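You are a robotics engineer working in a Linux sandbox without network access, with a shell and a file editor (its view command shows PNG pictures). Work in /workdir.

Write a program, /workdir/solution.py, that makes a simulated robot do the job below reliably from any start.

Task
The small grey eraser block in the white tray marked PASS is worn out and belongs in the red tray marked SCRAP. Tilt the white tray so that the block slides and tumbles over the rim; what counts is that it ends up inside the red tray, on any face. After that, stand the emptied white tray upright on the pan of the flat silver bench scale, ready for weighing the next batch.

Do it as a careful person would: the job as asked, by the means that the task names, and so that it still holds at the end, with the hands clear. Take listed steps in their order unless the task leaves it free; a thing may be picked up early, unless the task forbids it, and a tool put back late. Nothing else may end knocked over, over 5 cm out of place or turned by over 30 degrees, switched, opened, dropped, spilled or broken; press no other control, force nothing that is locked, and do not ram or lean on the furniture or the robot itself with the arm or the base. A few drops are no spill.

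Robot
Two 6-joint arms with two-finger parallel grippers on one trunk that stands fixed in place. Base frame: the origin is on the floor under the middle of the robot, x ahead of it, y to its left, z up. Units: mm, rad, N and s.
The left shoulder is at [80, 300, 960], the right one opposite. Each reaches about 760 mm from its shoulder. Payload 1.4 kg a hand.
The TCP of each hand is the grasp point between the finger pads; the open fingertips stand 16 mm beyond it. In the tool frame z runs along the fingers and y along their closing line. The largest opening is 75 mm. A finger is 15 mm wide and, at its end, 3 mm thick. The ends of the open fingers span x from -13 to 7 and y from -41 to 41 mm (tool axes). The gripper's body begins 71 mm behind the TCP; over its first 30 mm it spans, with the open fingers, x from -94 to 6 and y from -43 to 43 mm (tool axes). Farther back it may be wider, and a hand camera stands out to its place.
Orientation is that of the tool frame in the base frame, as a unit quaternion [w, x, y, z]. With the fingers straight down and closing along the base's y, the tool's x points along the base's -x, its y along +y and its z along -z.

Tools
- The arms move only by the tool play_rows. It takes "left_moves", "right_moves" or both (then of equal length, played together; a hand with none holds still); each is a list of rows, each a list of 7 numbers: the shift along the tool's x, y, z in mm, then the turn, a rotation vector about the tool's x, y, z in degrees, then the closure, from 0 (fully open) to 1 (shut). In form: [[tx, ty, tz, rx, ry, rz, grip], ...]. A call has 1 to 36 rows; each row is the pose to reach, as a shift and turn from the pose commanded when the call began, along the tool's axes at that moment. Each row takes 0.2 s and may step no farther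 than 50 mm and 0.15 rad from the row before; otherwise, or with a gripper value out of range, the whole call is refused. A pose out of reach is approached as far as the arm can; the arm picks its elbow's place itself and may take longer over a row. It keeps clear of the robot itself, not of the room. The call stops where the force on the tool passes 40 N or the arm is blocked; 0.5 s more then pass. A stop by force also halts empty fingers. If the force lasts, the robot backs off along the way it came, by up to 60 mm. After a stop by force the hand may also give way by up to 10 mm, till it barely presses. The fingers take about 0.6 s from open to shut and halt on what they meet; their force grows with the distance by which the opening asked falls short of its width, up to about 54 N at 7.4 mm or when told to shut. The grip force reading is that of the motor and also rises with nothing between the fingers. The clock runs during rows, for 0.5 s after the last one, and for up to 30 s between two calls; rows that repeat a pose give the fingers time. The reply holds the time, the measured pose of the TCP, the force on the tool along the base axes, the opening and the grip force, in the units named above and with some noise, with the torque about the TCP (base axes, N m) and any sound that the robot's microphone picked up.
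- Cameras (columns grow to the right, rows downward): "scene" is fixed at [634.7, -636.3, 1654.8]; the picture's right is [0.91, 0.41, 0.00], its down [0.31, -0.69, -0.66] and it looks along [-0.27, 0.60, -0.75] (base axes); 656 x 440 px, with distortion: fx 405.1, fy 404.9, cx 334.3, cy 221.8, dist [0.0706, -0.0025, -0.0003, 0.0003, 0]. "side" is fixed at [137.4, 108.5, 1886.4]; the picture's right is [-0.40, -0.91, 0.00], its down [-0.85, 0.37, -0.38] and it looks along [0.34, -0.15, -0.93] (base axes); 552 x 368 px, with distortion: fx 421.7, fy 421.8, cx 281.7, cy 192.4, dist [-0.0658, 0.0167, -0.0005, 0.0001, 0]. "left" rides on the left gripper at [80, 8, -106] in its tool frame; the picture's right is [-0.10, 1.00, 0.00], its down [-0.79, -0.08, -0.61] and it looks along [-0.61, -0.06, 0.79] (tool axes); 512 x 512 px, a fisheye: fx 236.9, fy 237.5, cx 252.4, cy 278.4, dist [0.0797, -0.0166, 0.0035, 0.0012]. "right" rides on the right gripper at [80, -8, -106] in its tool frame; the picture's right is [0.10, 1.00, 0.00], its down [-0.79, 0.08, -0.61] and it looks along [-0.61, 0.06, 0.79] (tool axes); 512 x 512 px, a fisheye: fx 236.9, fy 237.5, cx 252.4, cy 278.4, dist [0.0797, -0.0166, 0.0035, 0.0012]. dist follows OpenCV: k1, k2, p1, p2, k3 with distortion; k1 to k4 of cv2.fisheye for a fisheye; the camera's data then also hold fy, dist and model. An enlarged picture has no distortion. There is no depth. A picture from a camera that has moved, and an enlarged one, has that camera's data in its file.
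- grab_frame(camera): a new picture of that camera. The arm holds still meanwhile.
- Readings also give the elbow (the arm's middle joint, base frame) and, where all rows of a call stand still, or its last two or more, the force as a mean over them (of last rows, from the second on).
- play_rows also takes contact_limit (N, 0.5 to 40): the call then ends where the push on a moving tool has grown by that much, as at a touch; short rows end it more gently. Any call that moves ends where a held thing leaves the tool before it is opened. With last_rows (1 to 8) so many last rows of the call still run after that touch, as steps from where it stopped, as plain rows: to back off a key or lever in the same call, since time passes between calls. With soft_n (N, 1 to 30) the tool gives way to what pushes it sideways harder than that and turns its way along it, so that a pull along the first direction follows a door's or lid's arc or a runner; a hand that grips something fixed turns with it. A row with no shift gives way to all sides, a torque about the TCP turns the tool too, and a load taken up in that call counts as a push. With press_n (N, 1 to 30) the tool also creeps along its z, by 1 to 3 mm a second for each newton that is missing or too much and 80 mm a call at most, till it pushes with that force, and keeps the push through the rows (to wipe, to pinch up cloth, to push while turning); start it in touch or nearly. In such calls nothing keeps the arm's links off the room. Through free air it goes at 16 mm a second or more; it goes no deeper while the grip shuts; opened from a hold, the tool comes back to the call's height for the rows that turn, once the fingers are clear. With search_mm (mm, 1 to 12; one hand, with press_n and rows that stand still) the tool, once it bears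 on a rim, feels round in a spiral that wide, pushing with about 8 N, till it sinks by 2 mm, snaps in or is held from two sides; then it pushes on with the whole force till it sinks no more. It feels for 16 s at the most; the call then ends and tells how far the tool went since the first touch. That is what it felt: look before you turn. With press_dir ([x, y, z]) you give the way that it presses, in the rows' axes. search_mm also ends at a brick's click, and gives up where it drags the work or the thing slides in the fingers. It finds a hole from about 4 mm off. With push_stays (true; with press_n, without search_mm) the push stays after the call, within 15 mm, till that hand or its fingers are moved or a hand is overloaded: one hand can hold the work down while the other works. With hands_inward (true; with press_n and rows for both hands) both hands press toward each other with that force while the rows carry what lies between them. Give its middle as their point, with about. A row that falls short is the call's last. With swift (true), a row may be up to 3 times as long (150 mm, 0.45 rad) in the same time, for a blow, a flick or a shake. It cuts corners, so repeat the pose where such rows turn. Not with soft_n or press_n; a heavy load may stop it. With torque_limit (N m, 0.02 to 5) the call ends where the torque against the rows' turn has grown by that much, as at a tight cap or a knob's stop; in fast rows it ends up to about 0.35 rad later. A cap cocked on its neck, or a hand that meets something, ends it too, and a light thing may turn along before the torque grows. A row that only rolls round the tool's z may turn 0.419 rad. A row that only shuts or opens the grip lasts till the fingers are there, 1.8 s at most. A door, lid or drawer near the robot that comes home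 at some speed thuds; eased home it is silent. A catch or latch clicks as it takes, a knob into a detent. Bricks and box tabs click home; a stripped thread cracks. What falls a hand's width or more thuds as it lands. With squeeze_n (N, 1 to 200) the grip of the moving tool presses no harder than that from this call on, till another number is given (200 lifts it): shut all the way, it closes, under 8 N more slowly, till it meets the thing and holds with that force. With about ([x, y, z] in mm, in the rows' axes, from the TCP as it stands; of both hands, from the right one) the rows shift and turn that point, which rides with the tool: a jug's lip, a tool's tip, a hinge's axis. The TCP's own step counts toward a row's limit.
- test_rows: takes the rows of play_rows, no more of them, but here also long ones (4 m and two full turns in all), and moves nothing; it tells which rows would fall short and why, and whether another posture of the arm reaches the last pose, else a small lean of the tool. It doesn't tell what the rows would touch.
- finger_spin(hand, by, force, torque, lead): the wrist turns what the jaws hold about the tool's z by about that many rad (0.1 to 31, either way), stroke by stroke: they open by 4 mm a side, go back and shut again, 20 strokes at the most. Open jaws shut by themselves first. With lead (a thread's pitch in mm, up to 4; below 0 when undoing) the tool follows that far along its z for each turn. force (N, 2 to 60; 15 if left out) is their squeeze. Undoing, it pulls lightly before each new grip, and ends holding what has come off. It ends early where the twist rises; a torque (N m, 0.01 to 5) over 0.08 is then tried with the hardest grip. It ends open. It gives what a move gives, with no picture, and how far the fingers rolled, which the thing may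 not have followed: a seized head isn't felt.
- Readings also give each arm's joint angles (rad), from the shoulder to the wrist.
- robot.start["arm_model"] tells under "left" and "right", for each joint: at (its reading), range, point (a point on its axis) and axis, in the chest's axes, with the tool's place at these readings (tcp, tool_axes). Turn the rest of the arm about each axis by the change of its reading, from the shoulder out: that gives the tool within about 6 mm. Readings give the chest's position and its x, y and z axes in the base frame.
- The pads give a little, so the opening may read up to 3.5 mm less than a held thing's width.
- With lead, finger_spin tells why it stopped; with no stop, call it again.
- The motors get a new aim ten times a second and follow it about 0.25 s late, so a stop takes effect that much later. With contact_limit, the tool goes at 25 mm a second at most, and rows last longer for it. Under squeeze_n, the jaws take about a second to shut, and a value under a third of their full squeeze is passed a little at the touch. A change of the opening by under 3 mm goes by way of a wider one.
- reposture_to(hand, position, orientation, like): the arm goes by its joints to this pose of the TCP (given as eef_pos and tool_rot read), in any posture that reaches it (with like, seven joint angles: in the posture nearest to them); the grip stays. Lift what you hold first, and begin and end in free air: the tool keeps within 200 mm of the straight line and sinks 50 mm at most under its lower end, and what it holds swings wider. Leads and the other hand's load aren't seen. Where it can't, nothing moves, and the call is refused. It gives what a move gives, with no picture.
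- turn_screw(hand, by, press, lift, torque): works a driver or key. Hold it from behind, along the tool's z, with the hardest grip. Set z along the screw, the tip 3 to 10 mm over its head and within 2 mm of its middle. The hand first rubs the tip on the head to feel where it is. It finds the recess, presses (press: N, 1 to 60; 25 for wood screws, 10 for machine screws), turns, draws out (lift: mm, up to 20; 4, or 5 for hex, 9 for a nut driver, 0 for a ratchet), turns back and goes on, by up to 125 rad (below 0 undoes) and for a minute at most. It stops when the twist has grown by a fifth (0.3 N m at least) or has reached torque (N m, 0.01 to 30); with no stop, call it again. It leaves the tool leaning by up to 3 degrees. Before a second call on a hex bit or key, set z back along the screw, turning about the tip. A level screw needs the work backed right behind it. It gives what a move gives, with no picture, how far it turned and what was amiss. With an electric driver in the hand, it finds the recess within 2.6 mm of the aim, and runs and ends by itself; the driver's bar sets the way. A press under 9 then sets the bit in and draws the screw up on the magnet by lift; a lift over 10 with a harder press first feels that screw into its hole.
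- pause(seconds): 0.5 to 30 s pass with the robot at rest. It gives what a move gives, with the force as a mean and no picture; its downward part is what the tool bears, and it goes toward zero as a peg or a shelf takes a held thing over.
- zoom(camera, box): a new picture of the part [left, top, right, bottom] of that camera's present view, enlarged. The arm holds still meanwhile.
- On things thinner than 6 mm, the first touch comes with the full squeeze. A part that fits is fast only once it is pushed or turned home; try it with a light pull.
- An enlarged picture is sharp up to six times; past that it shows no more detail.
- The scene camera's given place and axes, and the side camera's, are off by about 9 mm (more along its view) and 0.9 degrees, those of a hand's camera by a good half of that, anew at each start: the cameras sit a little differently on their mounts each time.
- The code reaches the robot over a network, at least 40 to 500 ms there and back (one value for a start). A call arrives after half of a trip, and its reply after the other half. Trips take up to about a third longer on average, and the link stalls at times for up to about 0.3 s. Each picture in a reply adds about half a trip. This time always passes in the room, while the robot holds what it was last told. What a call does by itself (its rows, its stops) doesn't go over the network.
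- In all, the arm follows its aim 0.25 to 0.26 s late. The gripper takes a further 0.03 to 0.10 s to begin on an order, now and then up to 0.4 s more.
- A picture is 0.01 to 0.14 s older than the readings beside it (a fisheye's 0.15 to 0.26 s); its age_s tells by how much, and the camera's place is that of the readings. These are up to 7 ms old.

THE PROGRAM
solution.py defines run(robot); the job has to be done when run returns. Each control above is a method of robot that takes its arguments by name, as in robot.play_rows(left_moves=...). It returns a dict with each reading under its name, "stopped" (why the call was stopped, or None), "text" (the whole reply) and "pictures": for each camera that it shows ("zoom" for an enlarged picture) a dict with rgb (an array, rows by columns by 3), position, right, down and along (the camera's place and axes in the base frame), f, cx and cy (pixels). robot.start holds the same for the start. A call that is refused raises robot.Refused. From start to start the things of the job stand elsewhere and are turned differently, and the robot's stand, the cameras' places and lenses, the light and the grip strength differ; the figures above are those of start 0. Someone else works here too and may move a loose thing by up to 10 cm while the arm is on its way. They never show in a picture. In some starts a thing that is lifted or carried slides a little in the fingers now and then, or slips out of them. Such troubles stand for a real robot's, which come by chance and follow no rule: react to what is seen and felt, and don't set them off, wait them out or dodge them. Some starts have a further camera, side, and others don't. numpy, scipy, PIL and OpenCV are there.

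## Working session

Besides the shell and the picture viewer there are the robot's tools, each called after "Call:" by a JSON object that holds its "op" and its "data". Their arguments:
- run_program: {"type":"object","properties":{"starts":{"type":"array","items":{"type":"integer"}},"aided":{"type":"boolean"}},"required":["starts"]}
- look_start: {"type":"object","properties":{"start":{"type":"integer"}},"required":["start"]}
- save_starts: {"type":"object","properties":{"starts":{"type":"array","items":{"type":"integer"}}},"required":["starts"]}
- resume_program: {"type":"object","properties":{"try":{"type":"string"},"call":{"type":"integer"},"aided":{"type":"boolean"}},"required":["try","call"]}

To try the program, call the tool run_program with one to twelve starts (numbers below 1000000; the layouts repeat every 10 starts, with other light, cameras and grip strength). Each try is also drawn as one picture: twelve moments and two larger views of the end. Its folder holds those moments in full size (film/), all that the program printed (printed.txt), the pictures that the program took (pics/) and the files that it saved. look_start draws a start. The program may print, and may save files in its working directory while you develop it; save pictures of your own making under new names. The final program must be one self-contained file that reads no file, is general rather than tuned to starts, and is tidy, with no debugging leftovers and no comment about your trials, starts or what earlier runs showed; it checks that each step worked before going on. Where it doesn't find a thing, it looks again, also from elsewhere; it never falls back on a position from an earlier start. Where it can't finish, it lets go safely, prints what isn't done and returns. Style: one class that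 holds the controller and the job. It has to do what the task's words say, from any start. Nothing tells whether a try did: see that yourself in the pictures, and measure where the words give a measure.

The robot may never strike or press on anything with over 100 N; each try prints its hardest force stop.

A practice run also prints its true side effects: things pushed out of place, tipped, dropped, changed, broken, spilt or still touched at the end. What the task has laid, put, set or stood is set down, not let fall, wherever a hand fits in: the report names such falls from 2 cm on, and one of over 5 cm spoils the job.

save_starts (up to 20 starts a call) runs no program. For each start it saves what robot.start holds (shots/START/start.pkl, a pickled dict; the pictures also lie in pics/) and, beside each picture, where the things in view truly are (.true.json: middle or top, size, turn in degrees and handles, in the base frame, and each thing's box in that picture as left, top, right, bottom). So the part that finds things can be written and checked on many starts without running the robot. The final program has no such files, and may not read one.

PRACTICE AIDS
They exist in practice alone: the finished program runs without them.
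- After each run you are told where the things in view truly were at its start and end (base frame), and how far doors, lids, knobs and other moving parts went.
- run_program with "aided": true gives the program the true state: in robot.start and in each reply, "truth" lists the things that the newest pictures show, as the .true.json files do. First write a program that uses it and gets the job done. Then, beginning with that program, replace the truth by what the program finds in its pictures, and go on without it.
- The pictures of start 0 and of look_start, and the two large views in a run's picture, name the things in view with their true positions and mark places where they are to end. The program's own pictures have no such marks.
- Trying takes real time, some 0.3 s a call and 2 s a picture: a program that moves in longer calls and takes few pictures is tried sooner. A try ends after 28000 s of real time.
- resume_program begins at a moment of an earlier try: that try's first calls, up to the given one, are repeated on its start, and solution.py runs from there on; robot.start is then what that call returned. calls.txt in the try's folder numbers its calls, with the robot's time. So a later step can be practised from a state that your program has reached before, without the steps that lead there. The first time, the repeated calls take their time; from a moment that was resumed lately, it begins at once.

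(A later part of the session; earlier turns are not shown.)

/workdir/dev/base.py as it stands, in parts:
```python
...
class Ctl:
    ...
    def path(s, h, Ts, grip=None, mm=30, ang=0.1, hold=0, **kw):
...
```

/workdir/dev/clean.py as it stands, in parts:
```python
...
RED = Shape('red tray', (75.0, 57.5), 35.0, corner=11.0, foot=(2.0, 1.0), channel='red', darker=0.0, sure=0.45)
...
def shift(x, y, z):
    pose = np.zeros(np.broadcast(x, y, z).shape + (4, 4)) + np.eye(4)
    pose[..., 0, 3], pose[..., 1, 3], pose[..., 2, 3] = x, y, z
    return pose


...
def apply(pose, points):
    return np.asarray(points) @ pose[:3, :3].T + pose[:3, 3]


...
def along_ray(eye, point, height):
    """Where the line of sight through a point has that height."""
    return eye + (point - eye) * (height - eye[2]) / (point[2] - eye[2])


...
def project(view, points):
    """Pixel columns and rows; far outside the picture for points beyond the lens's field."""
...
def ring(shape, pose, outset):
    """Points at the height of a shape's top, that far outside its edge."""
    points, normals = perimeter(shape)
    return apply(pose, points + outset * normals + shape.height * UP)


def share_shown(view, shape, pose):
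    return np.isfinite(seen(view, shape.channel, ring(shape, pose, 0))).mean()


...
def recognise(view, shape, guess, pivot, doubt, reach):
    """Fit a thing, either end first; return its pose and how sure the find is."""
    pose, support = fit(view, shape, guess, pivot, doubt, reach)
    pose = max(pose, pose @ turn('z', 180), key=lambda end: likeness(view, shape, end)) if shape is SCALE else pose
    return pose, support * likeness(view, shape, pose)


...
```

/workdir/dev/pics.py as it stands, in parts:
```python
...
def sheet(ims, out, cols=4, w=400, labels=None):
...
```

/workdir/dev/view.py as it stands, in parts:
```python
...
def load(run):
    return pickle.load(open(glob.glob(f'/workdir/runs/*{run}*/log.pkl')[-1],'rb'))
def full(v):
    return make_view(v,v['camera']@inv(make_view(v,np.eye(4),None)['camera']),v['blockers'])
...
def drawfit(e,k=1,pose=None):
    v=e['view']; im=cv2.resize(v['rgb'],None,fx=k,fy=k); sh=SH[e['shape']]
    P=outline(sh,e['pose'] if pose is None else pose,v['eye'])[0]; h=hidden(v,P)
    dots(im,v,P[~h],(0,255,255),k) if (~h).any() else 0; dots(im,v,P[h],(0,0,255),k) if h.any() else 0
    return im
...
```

View /tmp/a.png

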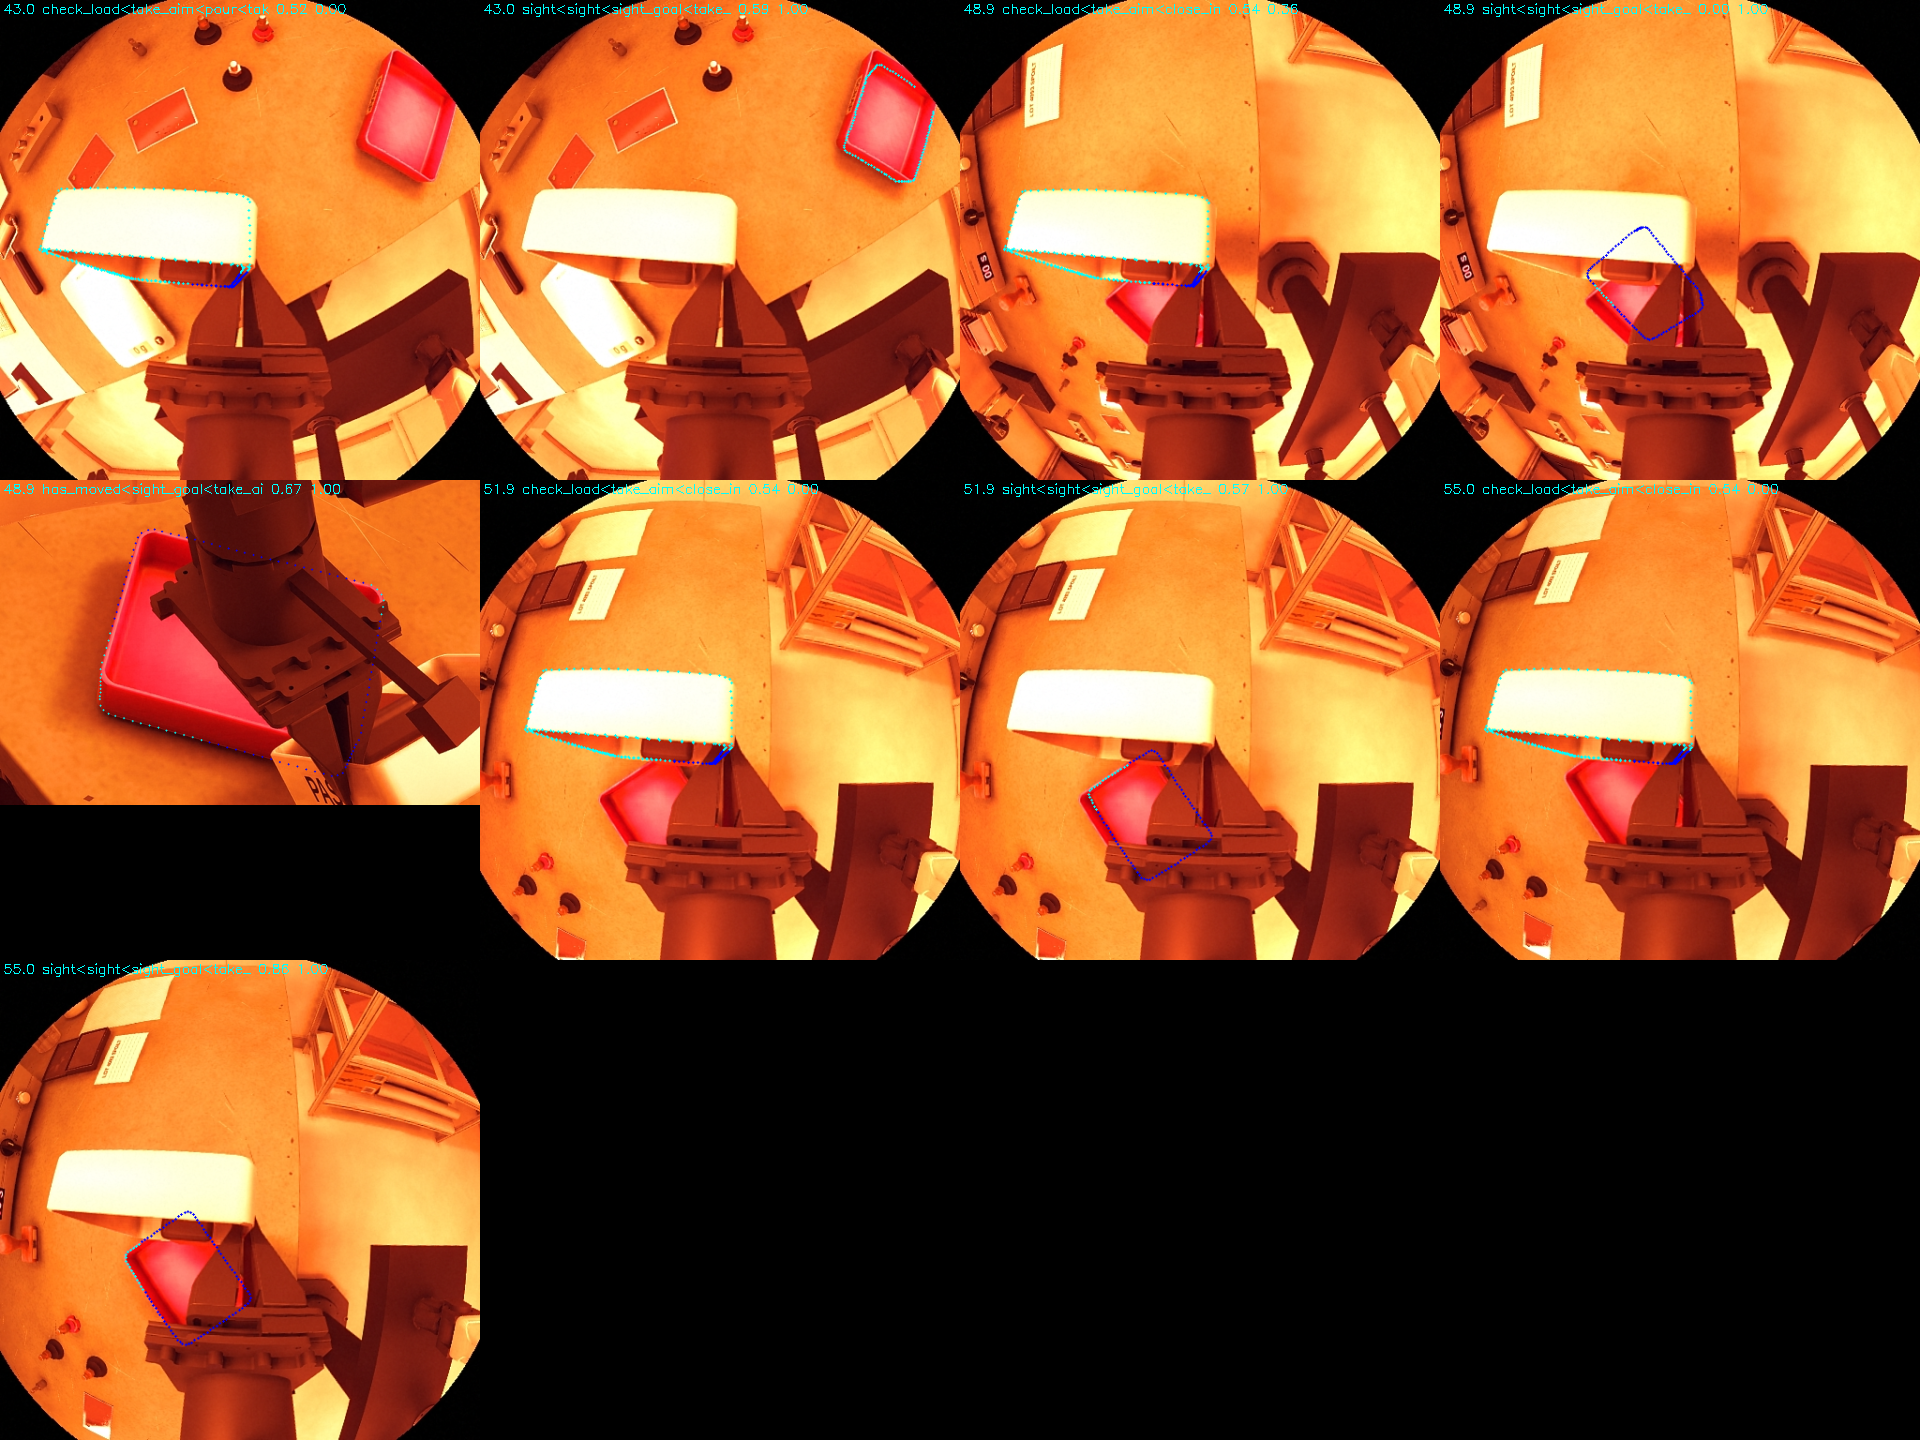

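```bash
cd /workdir && awk '$1>56 && $1<184' runs/024_start137/trace.txt | grep -v "pic \|block " | cut -c1-230 | head -70; tail -1 runs/024_start137/trace.txt | cut -c1-600
```

```text
57.0 play_rows move<settle<settle<pour<take_step right n=4 at [458.3, -421.0, 1056.1] F [-3.5, -0.9, -0.8] gap 2.3 57.0 
57.0 settled pour<take_step miss [-0.1  0.1 -1.1]
62.2 play_rows move<pour<take_step right n=23 at [450.0, -392.0, 1067.2] F [2.4, 2.5, -1.2] gap 2.3 57.2 
64.1 play_rows move<move_tool<pour<take_step right n=6 at [460.2, -419.0, 1067.6] F [0.3, 0.5, -2.6] gap 2.3 57.9 
72.0 play_rows move<go_back<pour<take_step right n=36 at [497.6, -238.0, 1082.8] F [-8.8, -3.6, -7.0] gap 2.3 57.3 
76.4 play_rows move<go_back<pour<take_step right n=30 at [448.5, -116.7, 1019.6] F [-0.7, -0.1, -0.5] gap 0.0 44.3 ['stopped in row 19 (right hand): the held thing left the tool; the commanded pose is now the measured one']
77.8 play_rows move<set_fingers<recover right n=3 at [448.5, -116.8, 1019.6] F [1.6, 0.2, 0.0] gap 28.1 0.1 
83.1 play_rows move<park<recover right n=23 at [269.6, -356.9, 1095.6] F [2.0, 2.3, 5.3] gap 28.1 0.1 
83.1 fit scale find<survey sup 0.85 like 1.00 at [493.3 147.2 881.2] moved [  8.7  16.2 -18.8] [-1.8  0.3 -0. ]
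83.1 fit red tray find<survey sup 0.78 like 1.00 at [ 499.5 -403.7  872.2] moved [ -4.8 -17.4 -21.3] [-0.1  0.3 -1.9]
83.1 fit white tray find<survey sup 0.17 like 0.00 at [516.1 -27.9 887.7] moved [  6.6  -7.4 -12.9] [-0.5 -0.  -0.2]
83.1 fit white tray find<survey sup 0.82 like 1.00 at [ 549.2 -140.7  885.4] moved [ 4.8  3.7 -9. ] [-0.9  1.  -0.3]
95.1 play_rows move<move_tool<pick<weigh<take_step right n=14 at [556.8, -220.1, 992.0] F [-10.2, -1.5, -4.1] gap 28.1 0.1 
95.1 fit white tray sight<sight<pick<weigh<take_step sup 0.42 like 1.00 at [ 542.8 -108.9  909.5] moved [30.6 51.4 12.2] [-2.3  1.  -2.8] narrow 0.11
100.2 play_rows move<settle<settle<pick<weigh<take_step right n=8 at [589.5, -160.4, 972.1] F [-10.6, -3.2, -2.6] gap 28.1 0.1 
101.1 play_rows move<settle<settle<pick<weigh<take_step right n=1 at [588.1, -161.4, 971.6] F [1.6, -1.0, 0.2] gap 28.1 0.1 
101.9 play_rows move<settle<settle<pick<weigh<take_step right n=1 at [588.0, -162.4, 971.1] F [6.5, 1.0, 3.7] gap 28.1 0.0 
101.9 settled pick<weigh<take_step miss [ 1.  -0.2  1.7]
101.9 fit white tray sight<sight<pick<weigh<take_step sup 0.57 like 1.00 at [ 543.9 -107.6  909.9] moved [-1.7  0.8  3.4] [ 0.  -0.   0.4] narrow 0.57
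106.5 play_rows move<settle<settle<pick<weigh<take_step right n=4 at [582.1, -163.6, 933.5] F [1.9, 0.6, 1.9] gap 28.1 0.0 
106.5 settled pick<weigh<take_step miss [-1.9 -0.3 -1.2]
107.9 play_rows move<set_fingers<pick<weigh<take_step right n=3 at [582.7, -163.7, 931.5] F [2.6, 0.4, 3.2] gap 2.3 57.4 
109.3 play_rows move<settle<settle<pick<weigh<take_step right n=4 at [581.7, -162.8, 957.9] F [-0.9, -0.6, -0.7] gap 2.3 57.4 
109.3 settled pick<weigh<take_step miss [-3.4  0.1 -6.5]
109.3 fit white tray check_load<pick<weigh<take_step sup 0.51 like 1.00 at [ 542.5 -102.8  935.9] moved [2.7 5.  2.5] [ 0.8 -2.2  0.3]
110.6 play_rows move<settle<settle<carry<weigh<take_step right n=1 at [583.1, -169.7, 959.5] F [6.3, 1.7, 0.2] gap 2.3 56.9 
111.5 play_rows move<settle<settle<carry<weigh<take_step right n=1 at [583.0, -169.8, 961.6] F [8.2, 2.8, 0.6] gap 2.3 56.8 
111.5 settled carry<weigh<take_step miss [-0.1 -0.5 -2.7]
115.6 play_rows move<follow<carry<weigh<take_step right n=17 at [498.3, 105.9, 964.0] F [1.2, 1.4, -0.7] gap 2.3 56.7 
115.6 fit white tray check_load<weigh<take_step sup 0.51 like 1.00 at [500.2 161.9 953.5] moved [-0.   1.9 -0.4] [0.2 0.2 0.5]
115.6 fit scale sight<sight<sight_goal<weigh<take_step sup 0.79 like 1.00 at [498.8 183.7 903.7] moved [14.9 22.7 10.7] [ 2.  -1.2 -1.3] narrow 0.15
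115.6 fit scale has_moved<sight_goal<weigh<take_step sup 0.84 like 0.45 at [493.2 147.3 881.2] moved [-0.1  0.1 -0. ] [-0.  0. -0.]
117.8 play_rows move<move_tool<put<weigh<take_step right n=2 at [507.9, 122.8, 968.5] F [5.8, 4.9, 2.0] gap 2.3 57.0 
117.8 fit white tray check_load<put<weigh<take_step sup 0.48 like 0.95 at [518.2 180.  951.4] moved [ 6.8 -0.2 -3.1] [-0.1 -0.4  0.1]
119.3 play_rows move<settle<settle<lower<put<weigh<take_step right n=2 at [506.3, 123.1, 959.8] F [-8.0, -9.5, -4.3] gap 2.3 57.9 
120.2 play_rows move<settle<settle<lower<put<weigh<take_step right n=1 at [502.1, 128.8, 959.9] F [1.4, -0.7, 0.4] gap 2.3 56.7 
121.0 play_rows move<settle<settle<lower<put<weigh<take_step right n=1 at [503.1, 129.4, 960.4] F [-6.6, -8.7, -0.8] gap 2.3 57.2 
121.0 settled lower<put<weigh<take_step miss [-0.5  1.5  3.3]
122.6 play_rows move<settle<settle<lower<put<weigh<take_step right n=4 at [504.6, 129.6, 961.8] F [-6.8, -7.8, 3.7] gap 2.3 56.9 
124.0 play_rows move<settle<settle<lower<put<weigh<take_step right n=4 at [503.4, 129.3, 956.9] F [-7.1, -9.2, 6.0] gap 2.3 57.4 
128.7 play_rows move<go_back<recover right n=20 at [583.8, -165.5, 962.3] F [2.8, 0.3, 1.6] gap 2.3 56.9 
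129.7 play_rows move<settle<settle<lower<recover right n=2 at [572.2, -170.7, 938.7] F [6.5, 1.3, 0.4] gap 2.3 57.3 
130.8 play_rows move<settle<settle<lower<recover right n=2 at [573.6, -171.7, 950.5] F [6.6, 1.1, -0.9] gap 2.3 56.9 
130.8 settled lower<recover miss [-0.7  0.3 -1.9]
131.8 play_rows move<settle<settle<lower<recover right n=2 at [574.7, -171.7, 943.5] F [4.1, 0.9, 0.1] gap 2.3 56.7 
132.6 play_rows move<settle<settle<lower<recover right n=1 at [573.4, -171.6, 937.7] F [8.7, 1.4, -0.2] gap 2.3 57.4 
132.6 settled lower<recover miss [-0.3  0.5 -1. ]
134.1 play_rows move<set_fingers<lower<recover right n=3 at [573.3, -171.6, 937.5] F [3.1, 1.2, -1.2] gap 28.4 0.0 
135.5 play_rows move<settle<settle<park<lower<recover right n=4 at [577.5, -170.2, 991.3] F [0.2, -0.4, -4.2] gap 28.4 0.0 
135.5 settled park<lower<recover miss [2.3 1.  1.5]
139.4 play_rows move<park<lower<recover right n=16 at [272.6, -357.0, 1097.1] F [0.4, -0.5, 0.9] gap 28.4 0.0 
139.4 fit scale find<survey sup 0.86 like 1.00 at [494.5 149.2 878.9] moved [ 10.8  18.  -24.8] [-2.8  1.   0.5]
139.4 fit red tray find<survey sup 0.82 like 1.00 at [ 490.6 -411.   889.1] moved [  7.    3.2 -10.9] [-0.9  0.7  0.2]
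139.4 fit white tray find<survey sup 0.81 like 1.00 at [ 537.2 -145.   888.3] moved [  8.4  15.1 -21.6] [ 1.  -0.4  0.7]
151.9 play_rows move<move_tool<pick<relocate<take_step right n=20 at [517.4, -21.0, 1000.2] F [-6.9, -5.2, -3.5] gap 28.4 0.0 
151.9 fit white tray sight<sight<pick<relocate<take_step sup 0.71 like 1.00 at [ 532.1 -109.9  911.9] moved [-14.1 -15.1  15.5] [-3.  -0.3 -1.7] narrow 0.71
155.4 play_rows move<settle<settle<pick<relocate<take_step right n=3 at [509.0, -25.4, 967.5] F [6.6, 3.6, 1.7] gap 28.4 0.0 
156.3 play_rows move<settle<settle<pick<relocate<take_step right n=1 at [506.8, -26.6, 976.0] F [5.0, 1.9, 0.0] gap 28.4 0.0 
156.3 settled pick<relocate<take_step miss [0.1 1.  0.7]
156.3 fit white tray sight<sight<pick<relocate<take_step sup 0.62 like 1.00 at [ 533.4 -105.8  909.4] moved [1.4 0.  1. ] [-0.1 -0.4 -0.2] narrow 0.62
159.8 play_rows move<settle<settle<pick<relocate<take_step right n=4 at [507.5, -27.7, 950.2] F [0.6, 0.5, 2.9] gap 28.4 0.1 
160.9 play_rows move<settle<settle<pick<relocate<take_step right n=2 at [507.0, -27.7, 938.4] F [3.1, 1.7, 1.0] gap 28.4 0.1 
160.9 settled pick<relocate<take_step miss [-0.5  1.   0.4]
162.4 play_rows move<set_fingers<pick<relocate<take_step right n=3 at [507.5, -28.5, 937.6] F [0.4, -0.5, 2.5] gap 2.3 56.6 
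163.8 play_rows move<settle<settle<pick<relocate<take_step right n=4 at [505.8, -30.1, 956.0] F [-3.6, -3.2, -2.3] gap 2.3 57.0 
163.8 settled pick<relocate<take_step miss [ -2.3  -1.8 -11.5]
163.8 fit white tray check_load<pick<relocate<take_step sup 0.67 like 1.00 at [ 530.8 -105.2  927.7] moved [ 0.4  2.7 -0.3] [0.1 0.3 0.6]
165.2 play_rows move<settle<settle<carry<relocate<take_step right n=2 at [506.8, -30.7, 962.9] F [0.9, 0.7, -3.4] gap 2.3 57.5 
166.2 play_rows move<settle<settle<carry<relocate<take_step right n=2 at [508.4, -31.7, 978.8] F [2.5, 1.6, -2.8] gap 2.3 57.4 
166.2 settled carry<relocate<take_step miss [ 0.  -0.2  3.4]
offsets [array([ 0. ,  0.3, -0.3, -1.9,  0.2, -0.6]), array([ 0. ,  0. , -1.1,  5.3, -1.9,  1. ])] errors {'scene': [array([-29.5, -10.6]), array([ 2. , 40.2]), array([15.1, 52.5]), array([ 1.4, 41.4]), array([26.1, 45.1]), array([26.9, 43.4]), array([26.2, 48.4])], 'side': [], 'left': [], 'right': []} cpu 73
```

View /workdir/runs/024_start137/film.png

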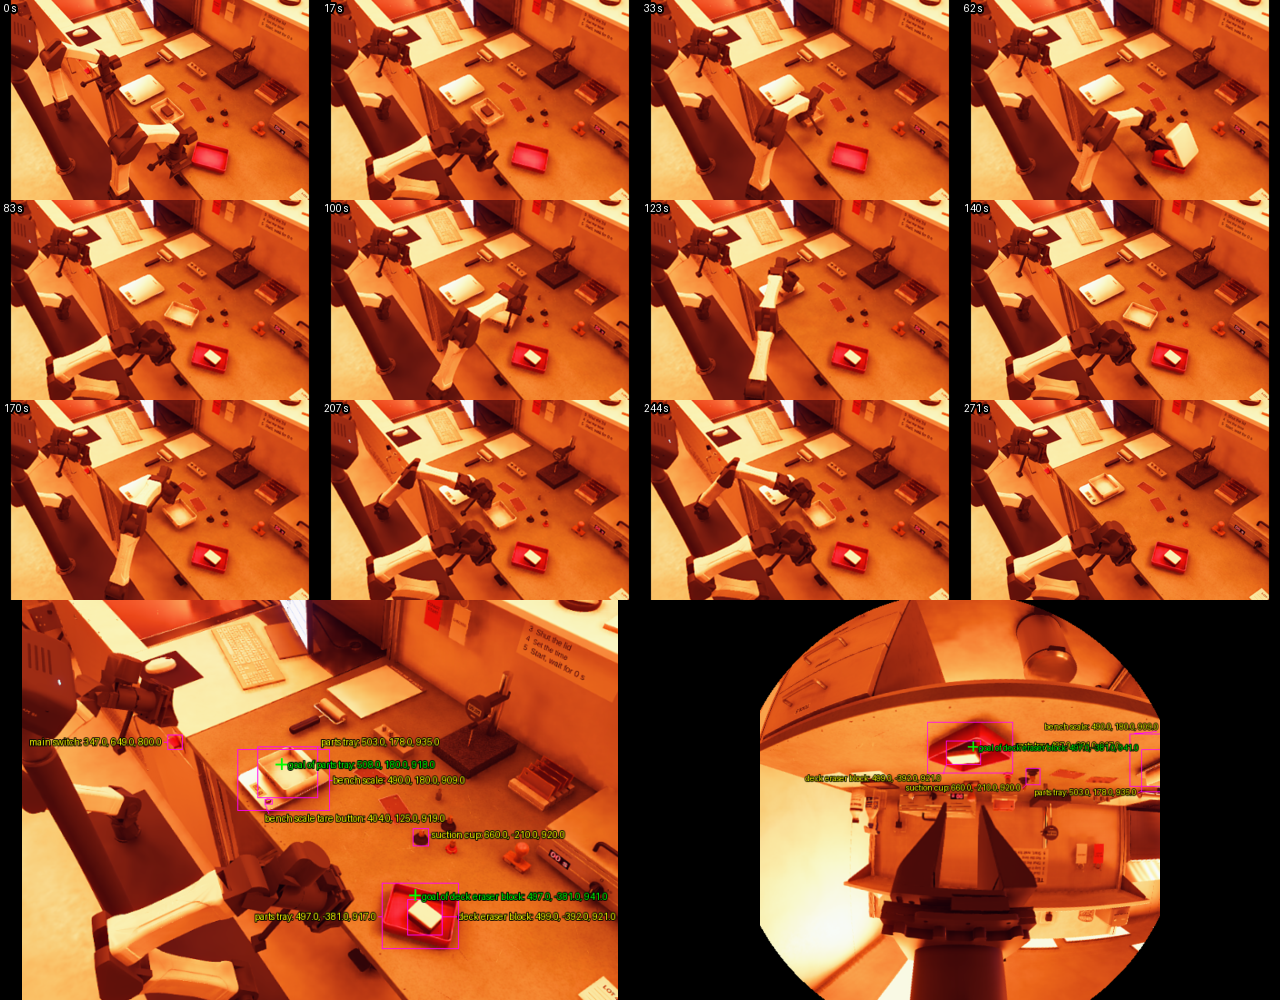

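```bash
cd /workdir && cat > /tmp/c1.py <<'EOF'
import sys
sys.argv=['x']
exec(open('/workdir/dev/view.py').read().split("if __name__")[0])
import os
S=[]
for d in sorted(glob.glob('/workdir/runs/02[0-4]_start*')+glob.glob('/workdir/runs/01[45]_start*')):
    if not os.path.exists(d+'/log.pkl'): continue
    L=pickle.load(open(d+'/log.pkl','rb'))['log']; k=0
    for e in L:
        if e['kind']=='fit' and e['shape']=='red tray' and e['where'].startswith('sight'):
            S.append(dict(e,run=os.path.basename(d),k=k,truth=None)); k+=1
pickle.dump(S,open('/tmp/reds.pkl','wb')); print(len(S))
F=[e for e in S if e['k']==0]; F.sort(key=lambda e:e['support']*e['like'])
print([(e['run'][-3:],round(e['support']*e['like'],2)) for e in F])
ims=[];labs=[]
for e in F[:8]:
    v=full(e['view']); P=project(v,ring(RED,e['pose'],30)); P=P[P[:,0]>-1000]; c=P.mean(0).astype(int); c=np.clip(c,100,412)
    crop=lambda im: cv2.resize(im[c[1]-100:c[1]+100,c[0]-100:c[0]+100],None,fx=2,fy=2)
    g=lambda a: cv2.applyColorMap(np.clip((a+.2)/1.6*255,0,255).astype(np.uint8),cv2.COLORMAP_JET)[...,::-1].copy()
    ims+=[crop(drawfit(e)),crop(g(v['red'])),crop(g((v['r']-2*v['g']+v['b'])/(v['r']*.8+20)))]; labs+=[e['run']+f" {e['support']:.2f}",'red','norm']
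sheet(ims,'/tmp/a.png',cols=6,w=320,labels=labs)
EOF
OMP_NUM_THREADS=1 python3 /tmp/c1.py
```

```text
122
[('127', np.float64(0.51)), ('120', np.float64(0.53)), ('t72', np.float64(0.54)), ('117', np.float64(0.58)), ('137', np.float64(0.59)), ('110', np.float64(0.59)), ('107', np.float64(0.6)), ('102', np.float64(0.6)), ('t62', np.float64(0.62)), ('t70', np.float64(0.62)), ('t60', np.float64(0.63)), ('t92', np.float64(0.64)), ('100', np.float64(0.64)), ('t67', np.float64(0.67)), ('t57', np.float64(0.67)), ('t63', np.float64(0.67)), ('t97', np.float64(0.68)), ('t64', np.float64(0.71)), ('112', np.float64(0.72)), ('t65', np.float64(0.72)), ('114', np.float64(0.72)), ('115', np.float64(0.73)), ('105', np.float64(0.74)), ('t56', np.float64(0.74)), ('t95', np.float64(0.74)), ('105', np.float64(0.74)), ('108', np.float64(0.75)), ('t58', np.float64(0.75)), ('104', np.float64(0.75)), ('t98', np.float64(0.76)), ('t68', np.float64(0.76)), ('119', np.float64(0.76)), ('t75', np.float64(0.77)), ('125', np.float64(0.77)), ('118', np.float64(0.78)), ('t73', np.float64(0.78)), ('t99', np.float64(0.78)), ('124', np.float64(0.78)), ('109', np.float64(0.78)), ('116', np.float64(0.79)), ('t74', np.float64(0.79)), ('t93', np.float64(0.79)), ('t69', np.float64(0.8)), ('t66', np.float64(0.82)), ('106', np.float64(0.82)), ('t59', np.float64(0.82)), ('t96', np.float64(0.83)), ('103', np.float64(0.84)), ('113', np.float64(0.85))]
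```

View /tmp/a.png

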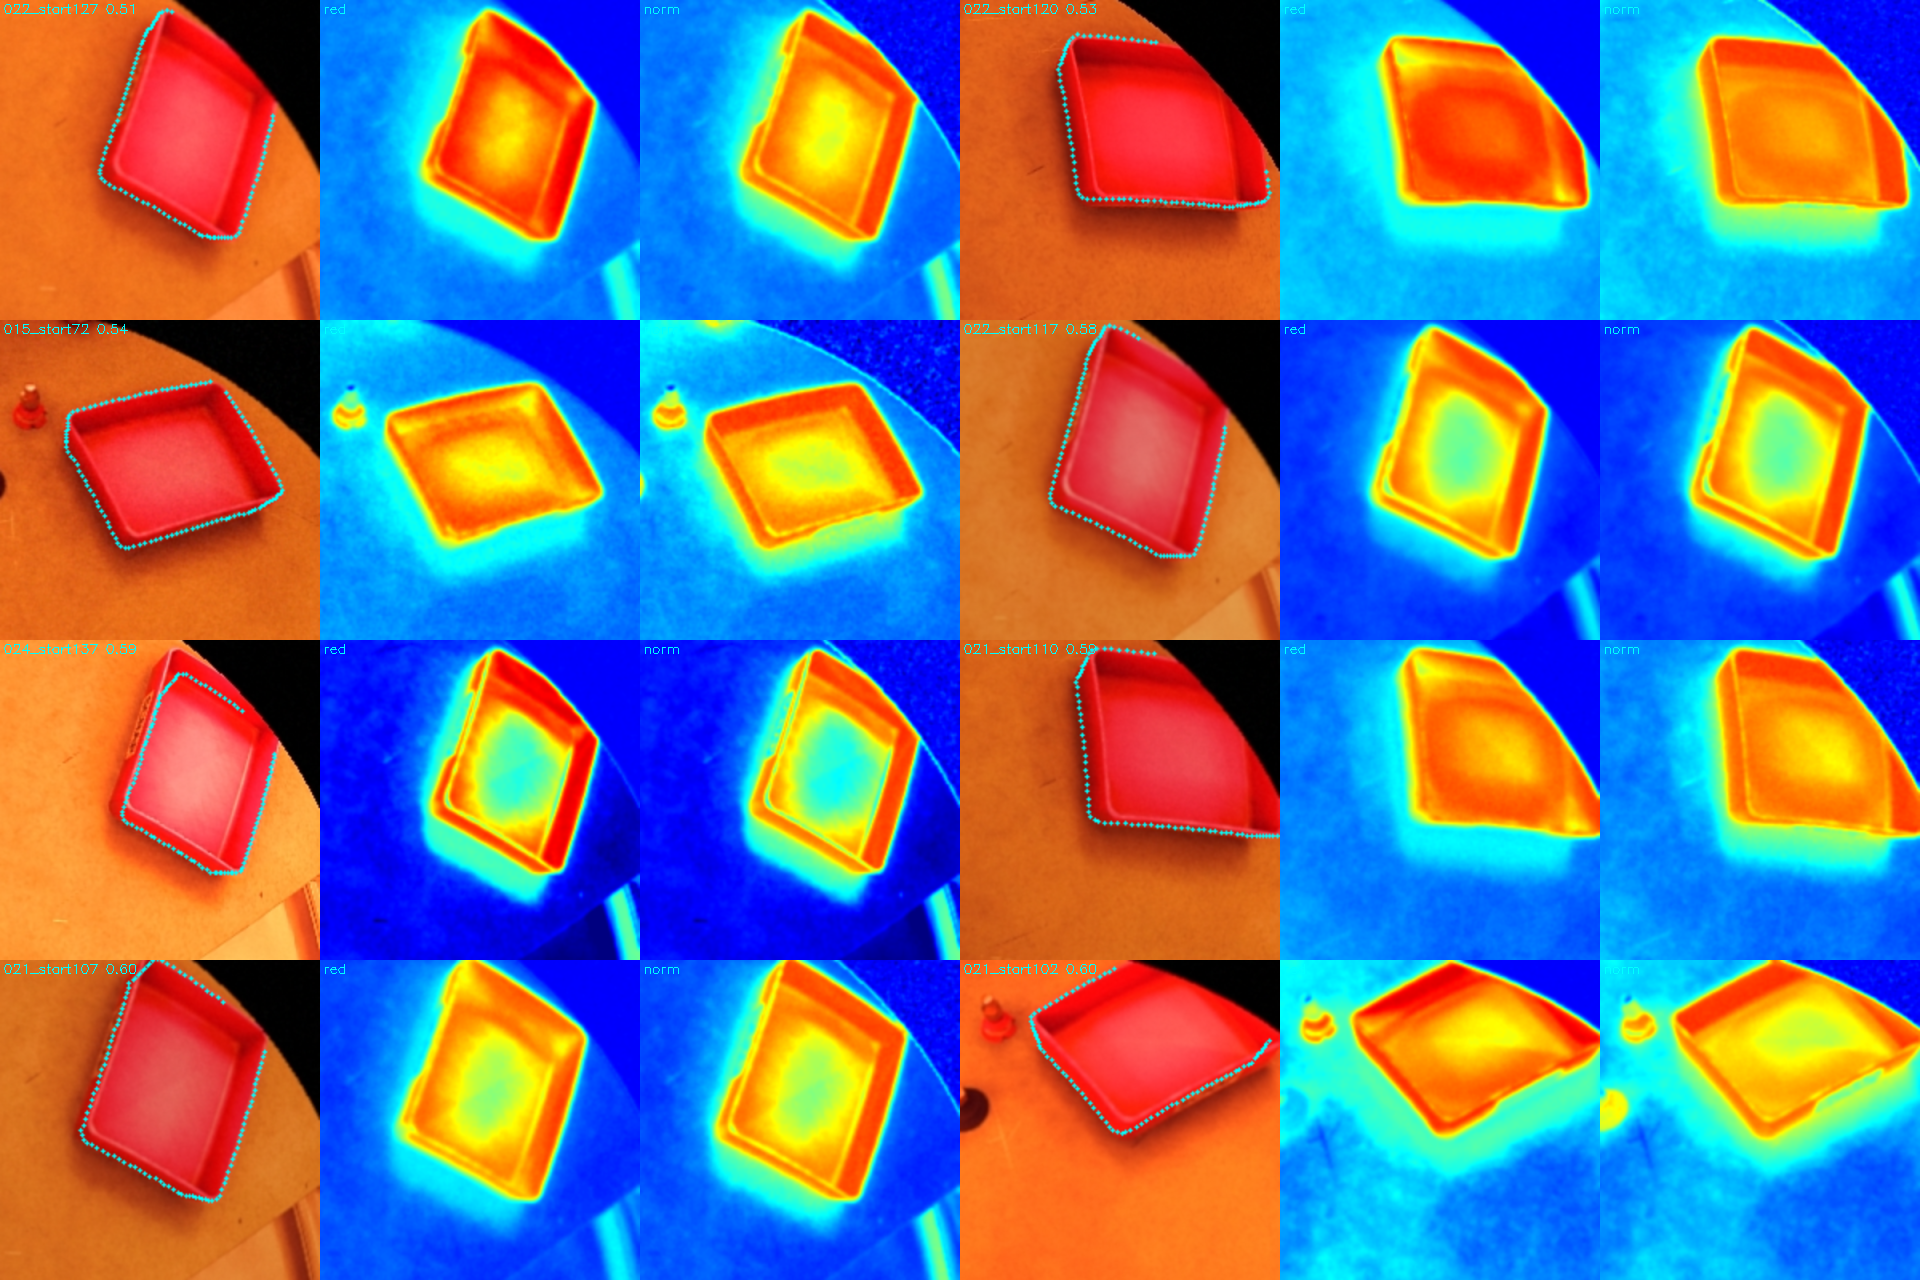

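```bash
cd /workdir && cat > /tmp/c2.py <<'EOF'
import sys
part=int(sys.argv[1]); sys.argv=['x']
exec(open('/workdir/dev/view.py').read().split("if __name__")[0])
S=pickle.load(open('/tmp/reds.pkl','rb'))
K=np.ones((5,5),np.uint8)
VAR={'cur':lambda a:a,'clip8':lambda a:np.minimum(a,.8),'close8':lambda a:np.minimum(cv2.morphologyEx(a,cv2.MORPH_CLOSE,K),.8),
     'band':lambda a:np.clip(cv2.morphologyEx(a,cv2.MORPH_CLOSE,K),.35,.85)}
def sight(view,guess,wrist):
    pose,score=recognise(view,RED,guess,wrist,np.repeat((4,1.5),3),20)
    wider=[recognise(view,RED,shift(*step,0)@guess,wrist,np.repeat((16,3.5),3),58) for step in product((-50,0,50) if share_shown(view,RED,guess)>.55 else (0,),repeat=2)]
    return max([(pose,score+.04),*wider],key=lambda m:m[1])
out={}
for i,e in list(enumerate(S))[part::2]:
    if e['k']==0 and e['support']>0.76: continue
    v=full(e['view']); rng=np.random.default_rng(i)
    gs=[e['guess']]+[shift(*rng.normal(0,18,2),0)@e['guess'] for _ in range(2)]
    for n,f in VAR.items():
        w=dict(v,red=f(v['red']))
        out[i,n]=[sight(w,g,e['pivot']) for g in gs]
    pickle.dump(out,open(f'/tmp/c2_{part}.pkl','wb'))
EOF
(OMP_NUM_THREADS=1 python3 /tmp/c2.py 0 & OMP_NUM_THREADS=1 python3 /tmp/c2.py 1; wait); echo done
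```

```text
done
```

```bash
cd /workdir && cat > /tmp/c3.py <<'EOF'
import sys
sys.argv=['x']
exec(open('/workdir/dev/view.py').read().split("if __name__")[0])
S=pickle.load(open('/tmp/reds.pkl','rb')); O={}
for p in (0,1): O.update(pickle.load(open(f'/tmp/c2_{p}.pkl','rb')))
names=list(dict.fromkeys(n for _,n in O)); I=sorted({i for i,_ in O})
stat={n:[] for n in names}
for i in I:
    e=S[i]; eye=e['view']['eye']
    def xy(p): return along_ray(eye,apply(p,[0,0,20]),e['guess'][2,3]+20)[:2]
    al=[(p,s) for n in names for p,s in O[i,n] if s>.45]
    if not al:
        for n in names: stat[n]+=[(e['k']>0,np.nan,0)]*3
        continue
    P=np.array([p[:3,3] for p,s in al]); ref=P[np.argmin(norm(P[:,None]-P,axis=2).sum(1))]
    line=[]
    for n in names:
        d=[norm(p[:2,3]-ref[:2]) if s>.45 else np.nan for p,s in O[i,n]]; stat[n]+=[(e['k']>0,x,s) for x,(p,s) in zip(d,O[i,n])]
        line.append(n+' '+' '.join(f'{x:3.0f}/{s:.2f}' for x,(p,s) in zip(d,O[i,n])))
    if e['k']==0: print(e['run'][-7:],e['k'],' | '.join(line))
for n in names:
    A=np.array(stat[n],float)
    for k in (0,1):
        d=A[A[:,0]==k,1]; print(n,'later' if k else 'first',len(d),'fail',np.isnan(d).sum(),'>10',(d>10).sum(),'>20',(d>20).sum(),'>35',(d>35).sum(),'score',A[(A[:,0]==k)&np.isfinite(A[:,1]),2].mean().round(2))
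EOF
OMP_NUM_THREADS=1 python3 /tmp/c3.py
```

```text
start56 0 cur   0/0.78   0/0.78   0/0.80 | clip8   0/0.75   0/0.75   0/0.79 | close8   0/0.76   0/0.75   0/0.78 | band   0/0.77   0/0.77   0/0.77
start57 0 cur   0/0.71   0/0.68   0/0.68 | clip8   1/0.71   1/0.69   1/0.68 | close8   1/0.72   1/0.69   1/0.68 | band   0/0.72   0/0.69   1/0.69
start58 0 cur   3/0.79   2/0.81   2/0.77 | clip8   0/0.76   1/0.78   1/0.75 | close8   0/0.76   1/0.78   1/0.76 | band   0/0.78   0/0.80   0/0.77
start60 0 cur   2/0.67   1/0.67   1/0.67 | clip8   1/0.67   1/0.66   1/0.66 | close8   1/0.67   1/0.66   1/0.67 | band   0/0.67   0/0.67   0/0.67
start62 0 cur   0/0.66   1/0.65   0/0.67 | clip8   0/0.65   0/0.62   0/0.64 | close8   0/0.65   0/0.62   0/0.64 | band   0/0.66   0/0.64   0/0.66
start63 0 cur   1/0.69   1/0.70   1/0.69 | clip8   0/0.69   0/0.70   0/0.69 | close8   0/0.69   0/0.70   1/0.70 | band   0/0.67   0/0.71   0/0.68
start64 0 cur   0/0.75   1/0.72   0/0.72 | clip8   0/0.76   1/0.72   0/0.71 | close8   0/0.75   1/0.72   0/0.72 | band   0/0.75   1/0.72   0/0.72
start65 0 cur   4/0.76   3/0.75   3/0.74 | clip8   1/0.73   1/0.73   1/0.73 | close8   0/0.73   1/0.72   1/0.74 | band   1/0.74   1/0.74   1/0.74
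start67 0 cur   3/0.67   3/0.67  11/0.67 | clip8   0/0.65   0/0.66   0/0.65 | close8   0/0.65   0/0.65   0/0.65 | band   1/0.66   1/0.66   1/0.67
start70 0 cur   0/0.63   6/0.68   0/0.63 | clip8   2/0.62   2/0.61   1/0.60 | close8   2/0.62   2/0.63   2/0.59 | band   2/0.61   1/0.62   1/0.62
start72 0 cur   1/0.58   5/0.59   7/0.59 | clip8   0/0.62   0/0.63   0/0.62 | close8   0/0.61   0/0.62   0/0.62 | band   0/0.61   0/0.60   0/0.61
tart100 0 cur   0/0.68   2/0.66   0/0.65 | clip8   2/0.65   1/0.66   2/0.66 | close8   2/0.65   1/0.67   2/0.65 | band   0/0.65   2/0.67   1/0.64
tart104 0 cur   1/0.79   1/0.79   1/0.81 | clip8   0/0.77   0/0.77   1/0.79 | close8   0/0.77   0/0.78   1/0.79 | band   0/0.78   0/0.79   1/0.81
start92 0 cur   0/0.68   0/0.65   0/0.65 | clip8   0/0.65   1/0.63   1/0.62 | close8   0/0.66   1/0.64   1/0.62 | band   0/0.65   1/0.63   1/0.63
start95 0 cur   2/0.74   2/0.77   2/0.74 | clip8   0/0.74   0/0.77   0/0.74 | close8   0/0.75   0/0.77   0/0.75 | band   1/0.75   1/0.77   1/0.75
start97 0 cur   1/0.68   1/0.69   1/0.66 | clip8   0/0.69   0/0.71   0/0.69 | close8   0/0.70   0/0.71   0/0.69 | band   0/0.69   0/0.69   1/0.68
tart102 0 cur   5/0.60   4/0.61   4/0.61 | clip8   1/0.59   0/0.60  11/0.60 | close8  10/0.58   0/0.59  11/0.60 | band   1/0.59   1/0.61  10/0.59
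tart105 0 cur   1/0.78   1/0.71   1/0.72 | clip8   0/0.75   1/0.75   0/0.73 | close8   0/0.75   1/0.73   1/0.72 | band   1/0.76   0/0.72   1/0.72
tart107 0 cur   5/0.60   4/0.59   0/0.58 | clip8   0/0.60   1/0.61   1/0.60 | close8   0/0.60   0/0.60   1/0.60 | band   0/0.61   0/0.61   0/0.61
tart108 0 cur   1/0.79   1/0.74   1/0.73 | clip8   0/0.79   0/0.75   0/0.75 | close8   0/0.78   0/0.76   1/0.76 | band   1/0.79   0/0.75   0/0.74
tart110 0 cur   1/0.59   1/0.59   1/0.59 | clip8   2/0.59   1/0.59   1/0.59 | close8   1/0.60   1/0.59   1/0.60 | band   0/0.61   0/0.61   1/0.60
tart114 0 cur   1/0.76   1/0.74   1/0.75 | clip8   0/0.78   0/0.73   0/0.76 | close8   0/0.77   0/0.73   0/0.76 | band   0/0.77   0/0.73   0/0.74
tart105 0 cur   1/0.78   0/0.74   1/0.73 | clip8   0/0.76   1/0.72   1/0.73 | close8   0/0.75   1/0.73   1/0.72 | band   0/0.78   0/0.73   1/0.73
tart112 0 cur   0/0.76   1/0.75   0/0.73 | clip8   0/0.70   0/0.70   1/0.71 | close8   0/0.70   0/0.69   1/0.69 | band   0/0.72   0/0.71   0/0.71
tart115 0 cur   2/0.77   2/0.77   1/0.77 | clip8   0/0.69   2/0.68   0/0.69 | close8   1/0.68   0/0.69   0/0.69 | band   1/0.71   1/0.70   0/0.70
tart117 0 cur   1/0.62   1/0.58   0/0.57 | clip8   0/0.63   0/0.59   1/0.60 | close8   0/0.63   0/0.59   1/0.58 | band   1/0.64   1/0.60   1/0.59
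tart120 0 cur   4/0.53   0/0.57   2/0.46 | clip8   0/0.55   0/0.55   0/0.53 | close8   0/0.55   0/0.56   0/0.53 | band   1/0.55   1/0.55   0/0.54
tart127 0 cur   2/0.55   2/0.55  11/0.55 | clip8   1/0.61   1/0.61   1/0.60 | close8   1/0.60   1/0.61   1/0.60 | band   0/0.61   0/0.61   1/0.59
tart137 0 cur  17/0.59  29/0.62  30/0.62 | clip8   0/0.53  14/0.62 nan/0.40 | close8   0/0.53  14/0.62 nan/0.35 | band   2/0.54  13/0.61 nan/0.36
cur first 87 fail 0 >10 5 >20 2 >35 0 score 0.68
cur later 219 fail 58 >10 30 >20 10 >35 3 score 0.86
clip8 first 87 fail 1 >10 2 >20 0 >35 0 score 0.68
clip8 later 219 fail 59 >10 30 >20 10 >35 3 score 0.85
close8 first 87 fail 1 >10 3 >20 0 >35 0 score 0.68
close8 later 219 fail 58 >10 29 >20 11 >35 3 score 0.85
band first 87 fail 1 >10 2 >20 0 >35 0 score 0.68
band later 219 fail 58 >10 31 >20 11 >35 3 score 0.86
```

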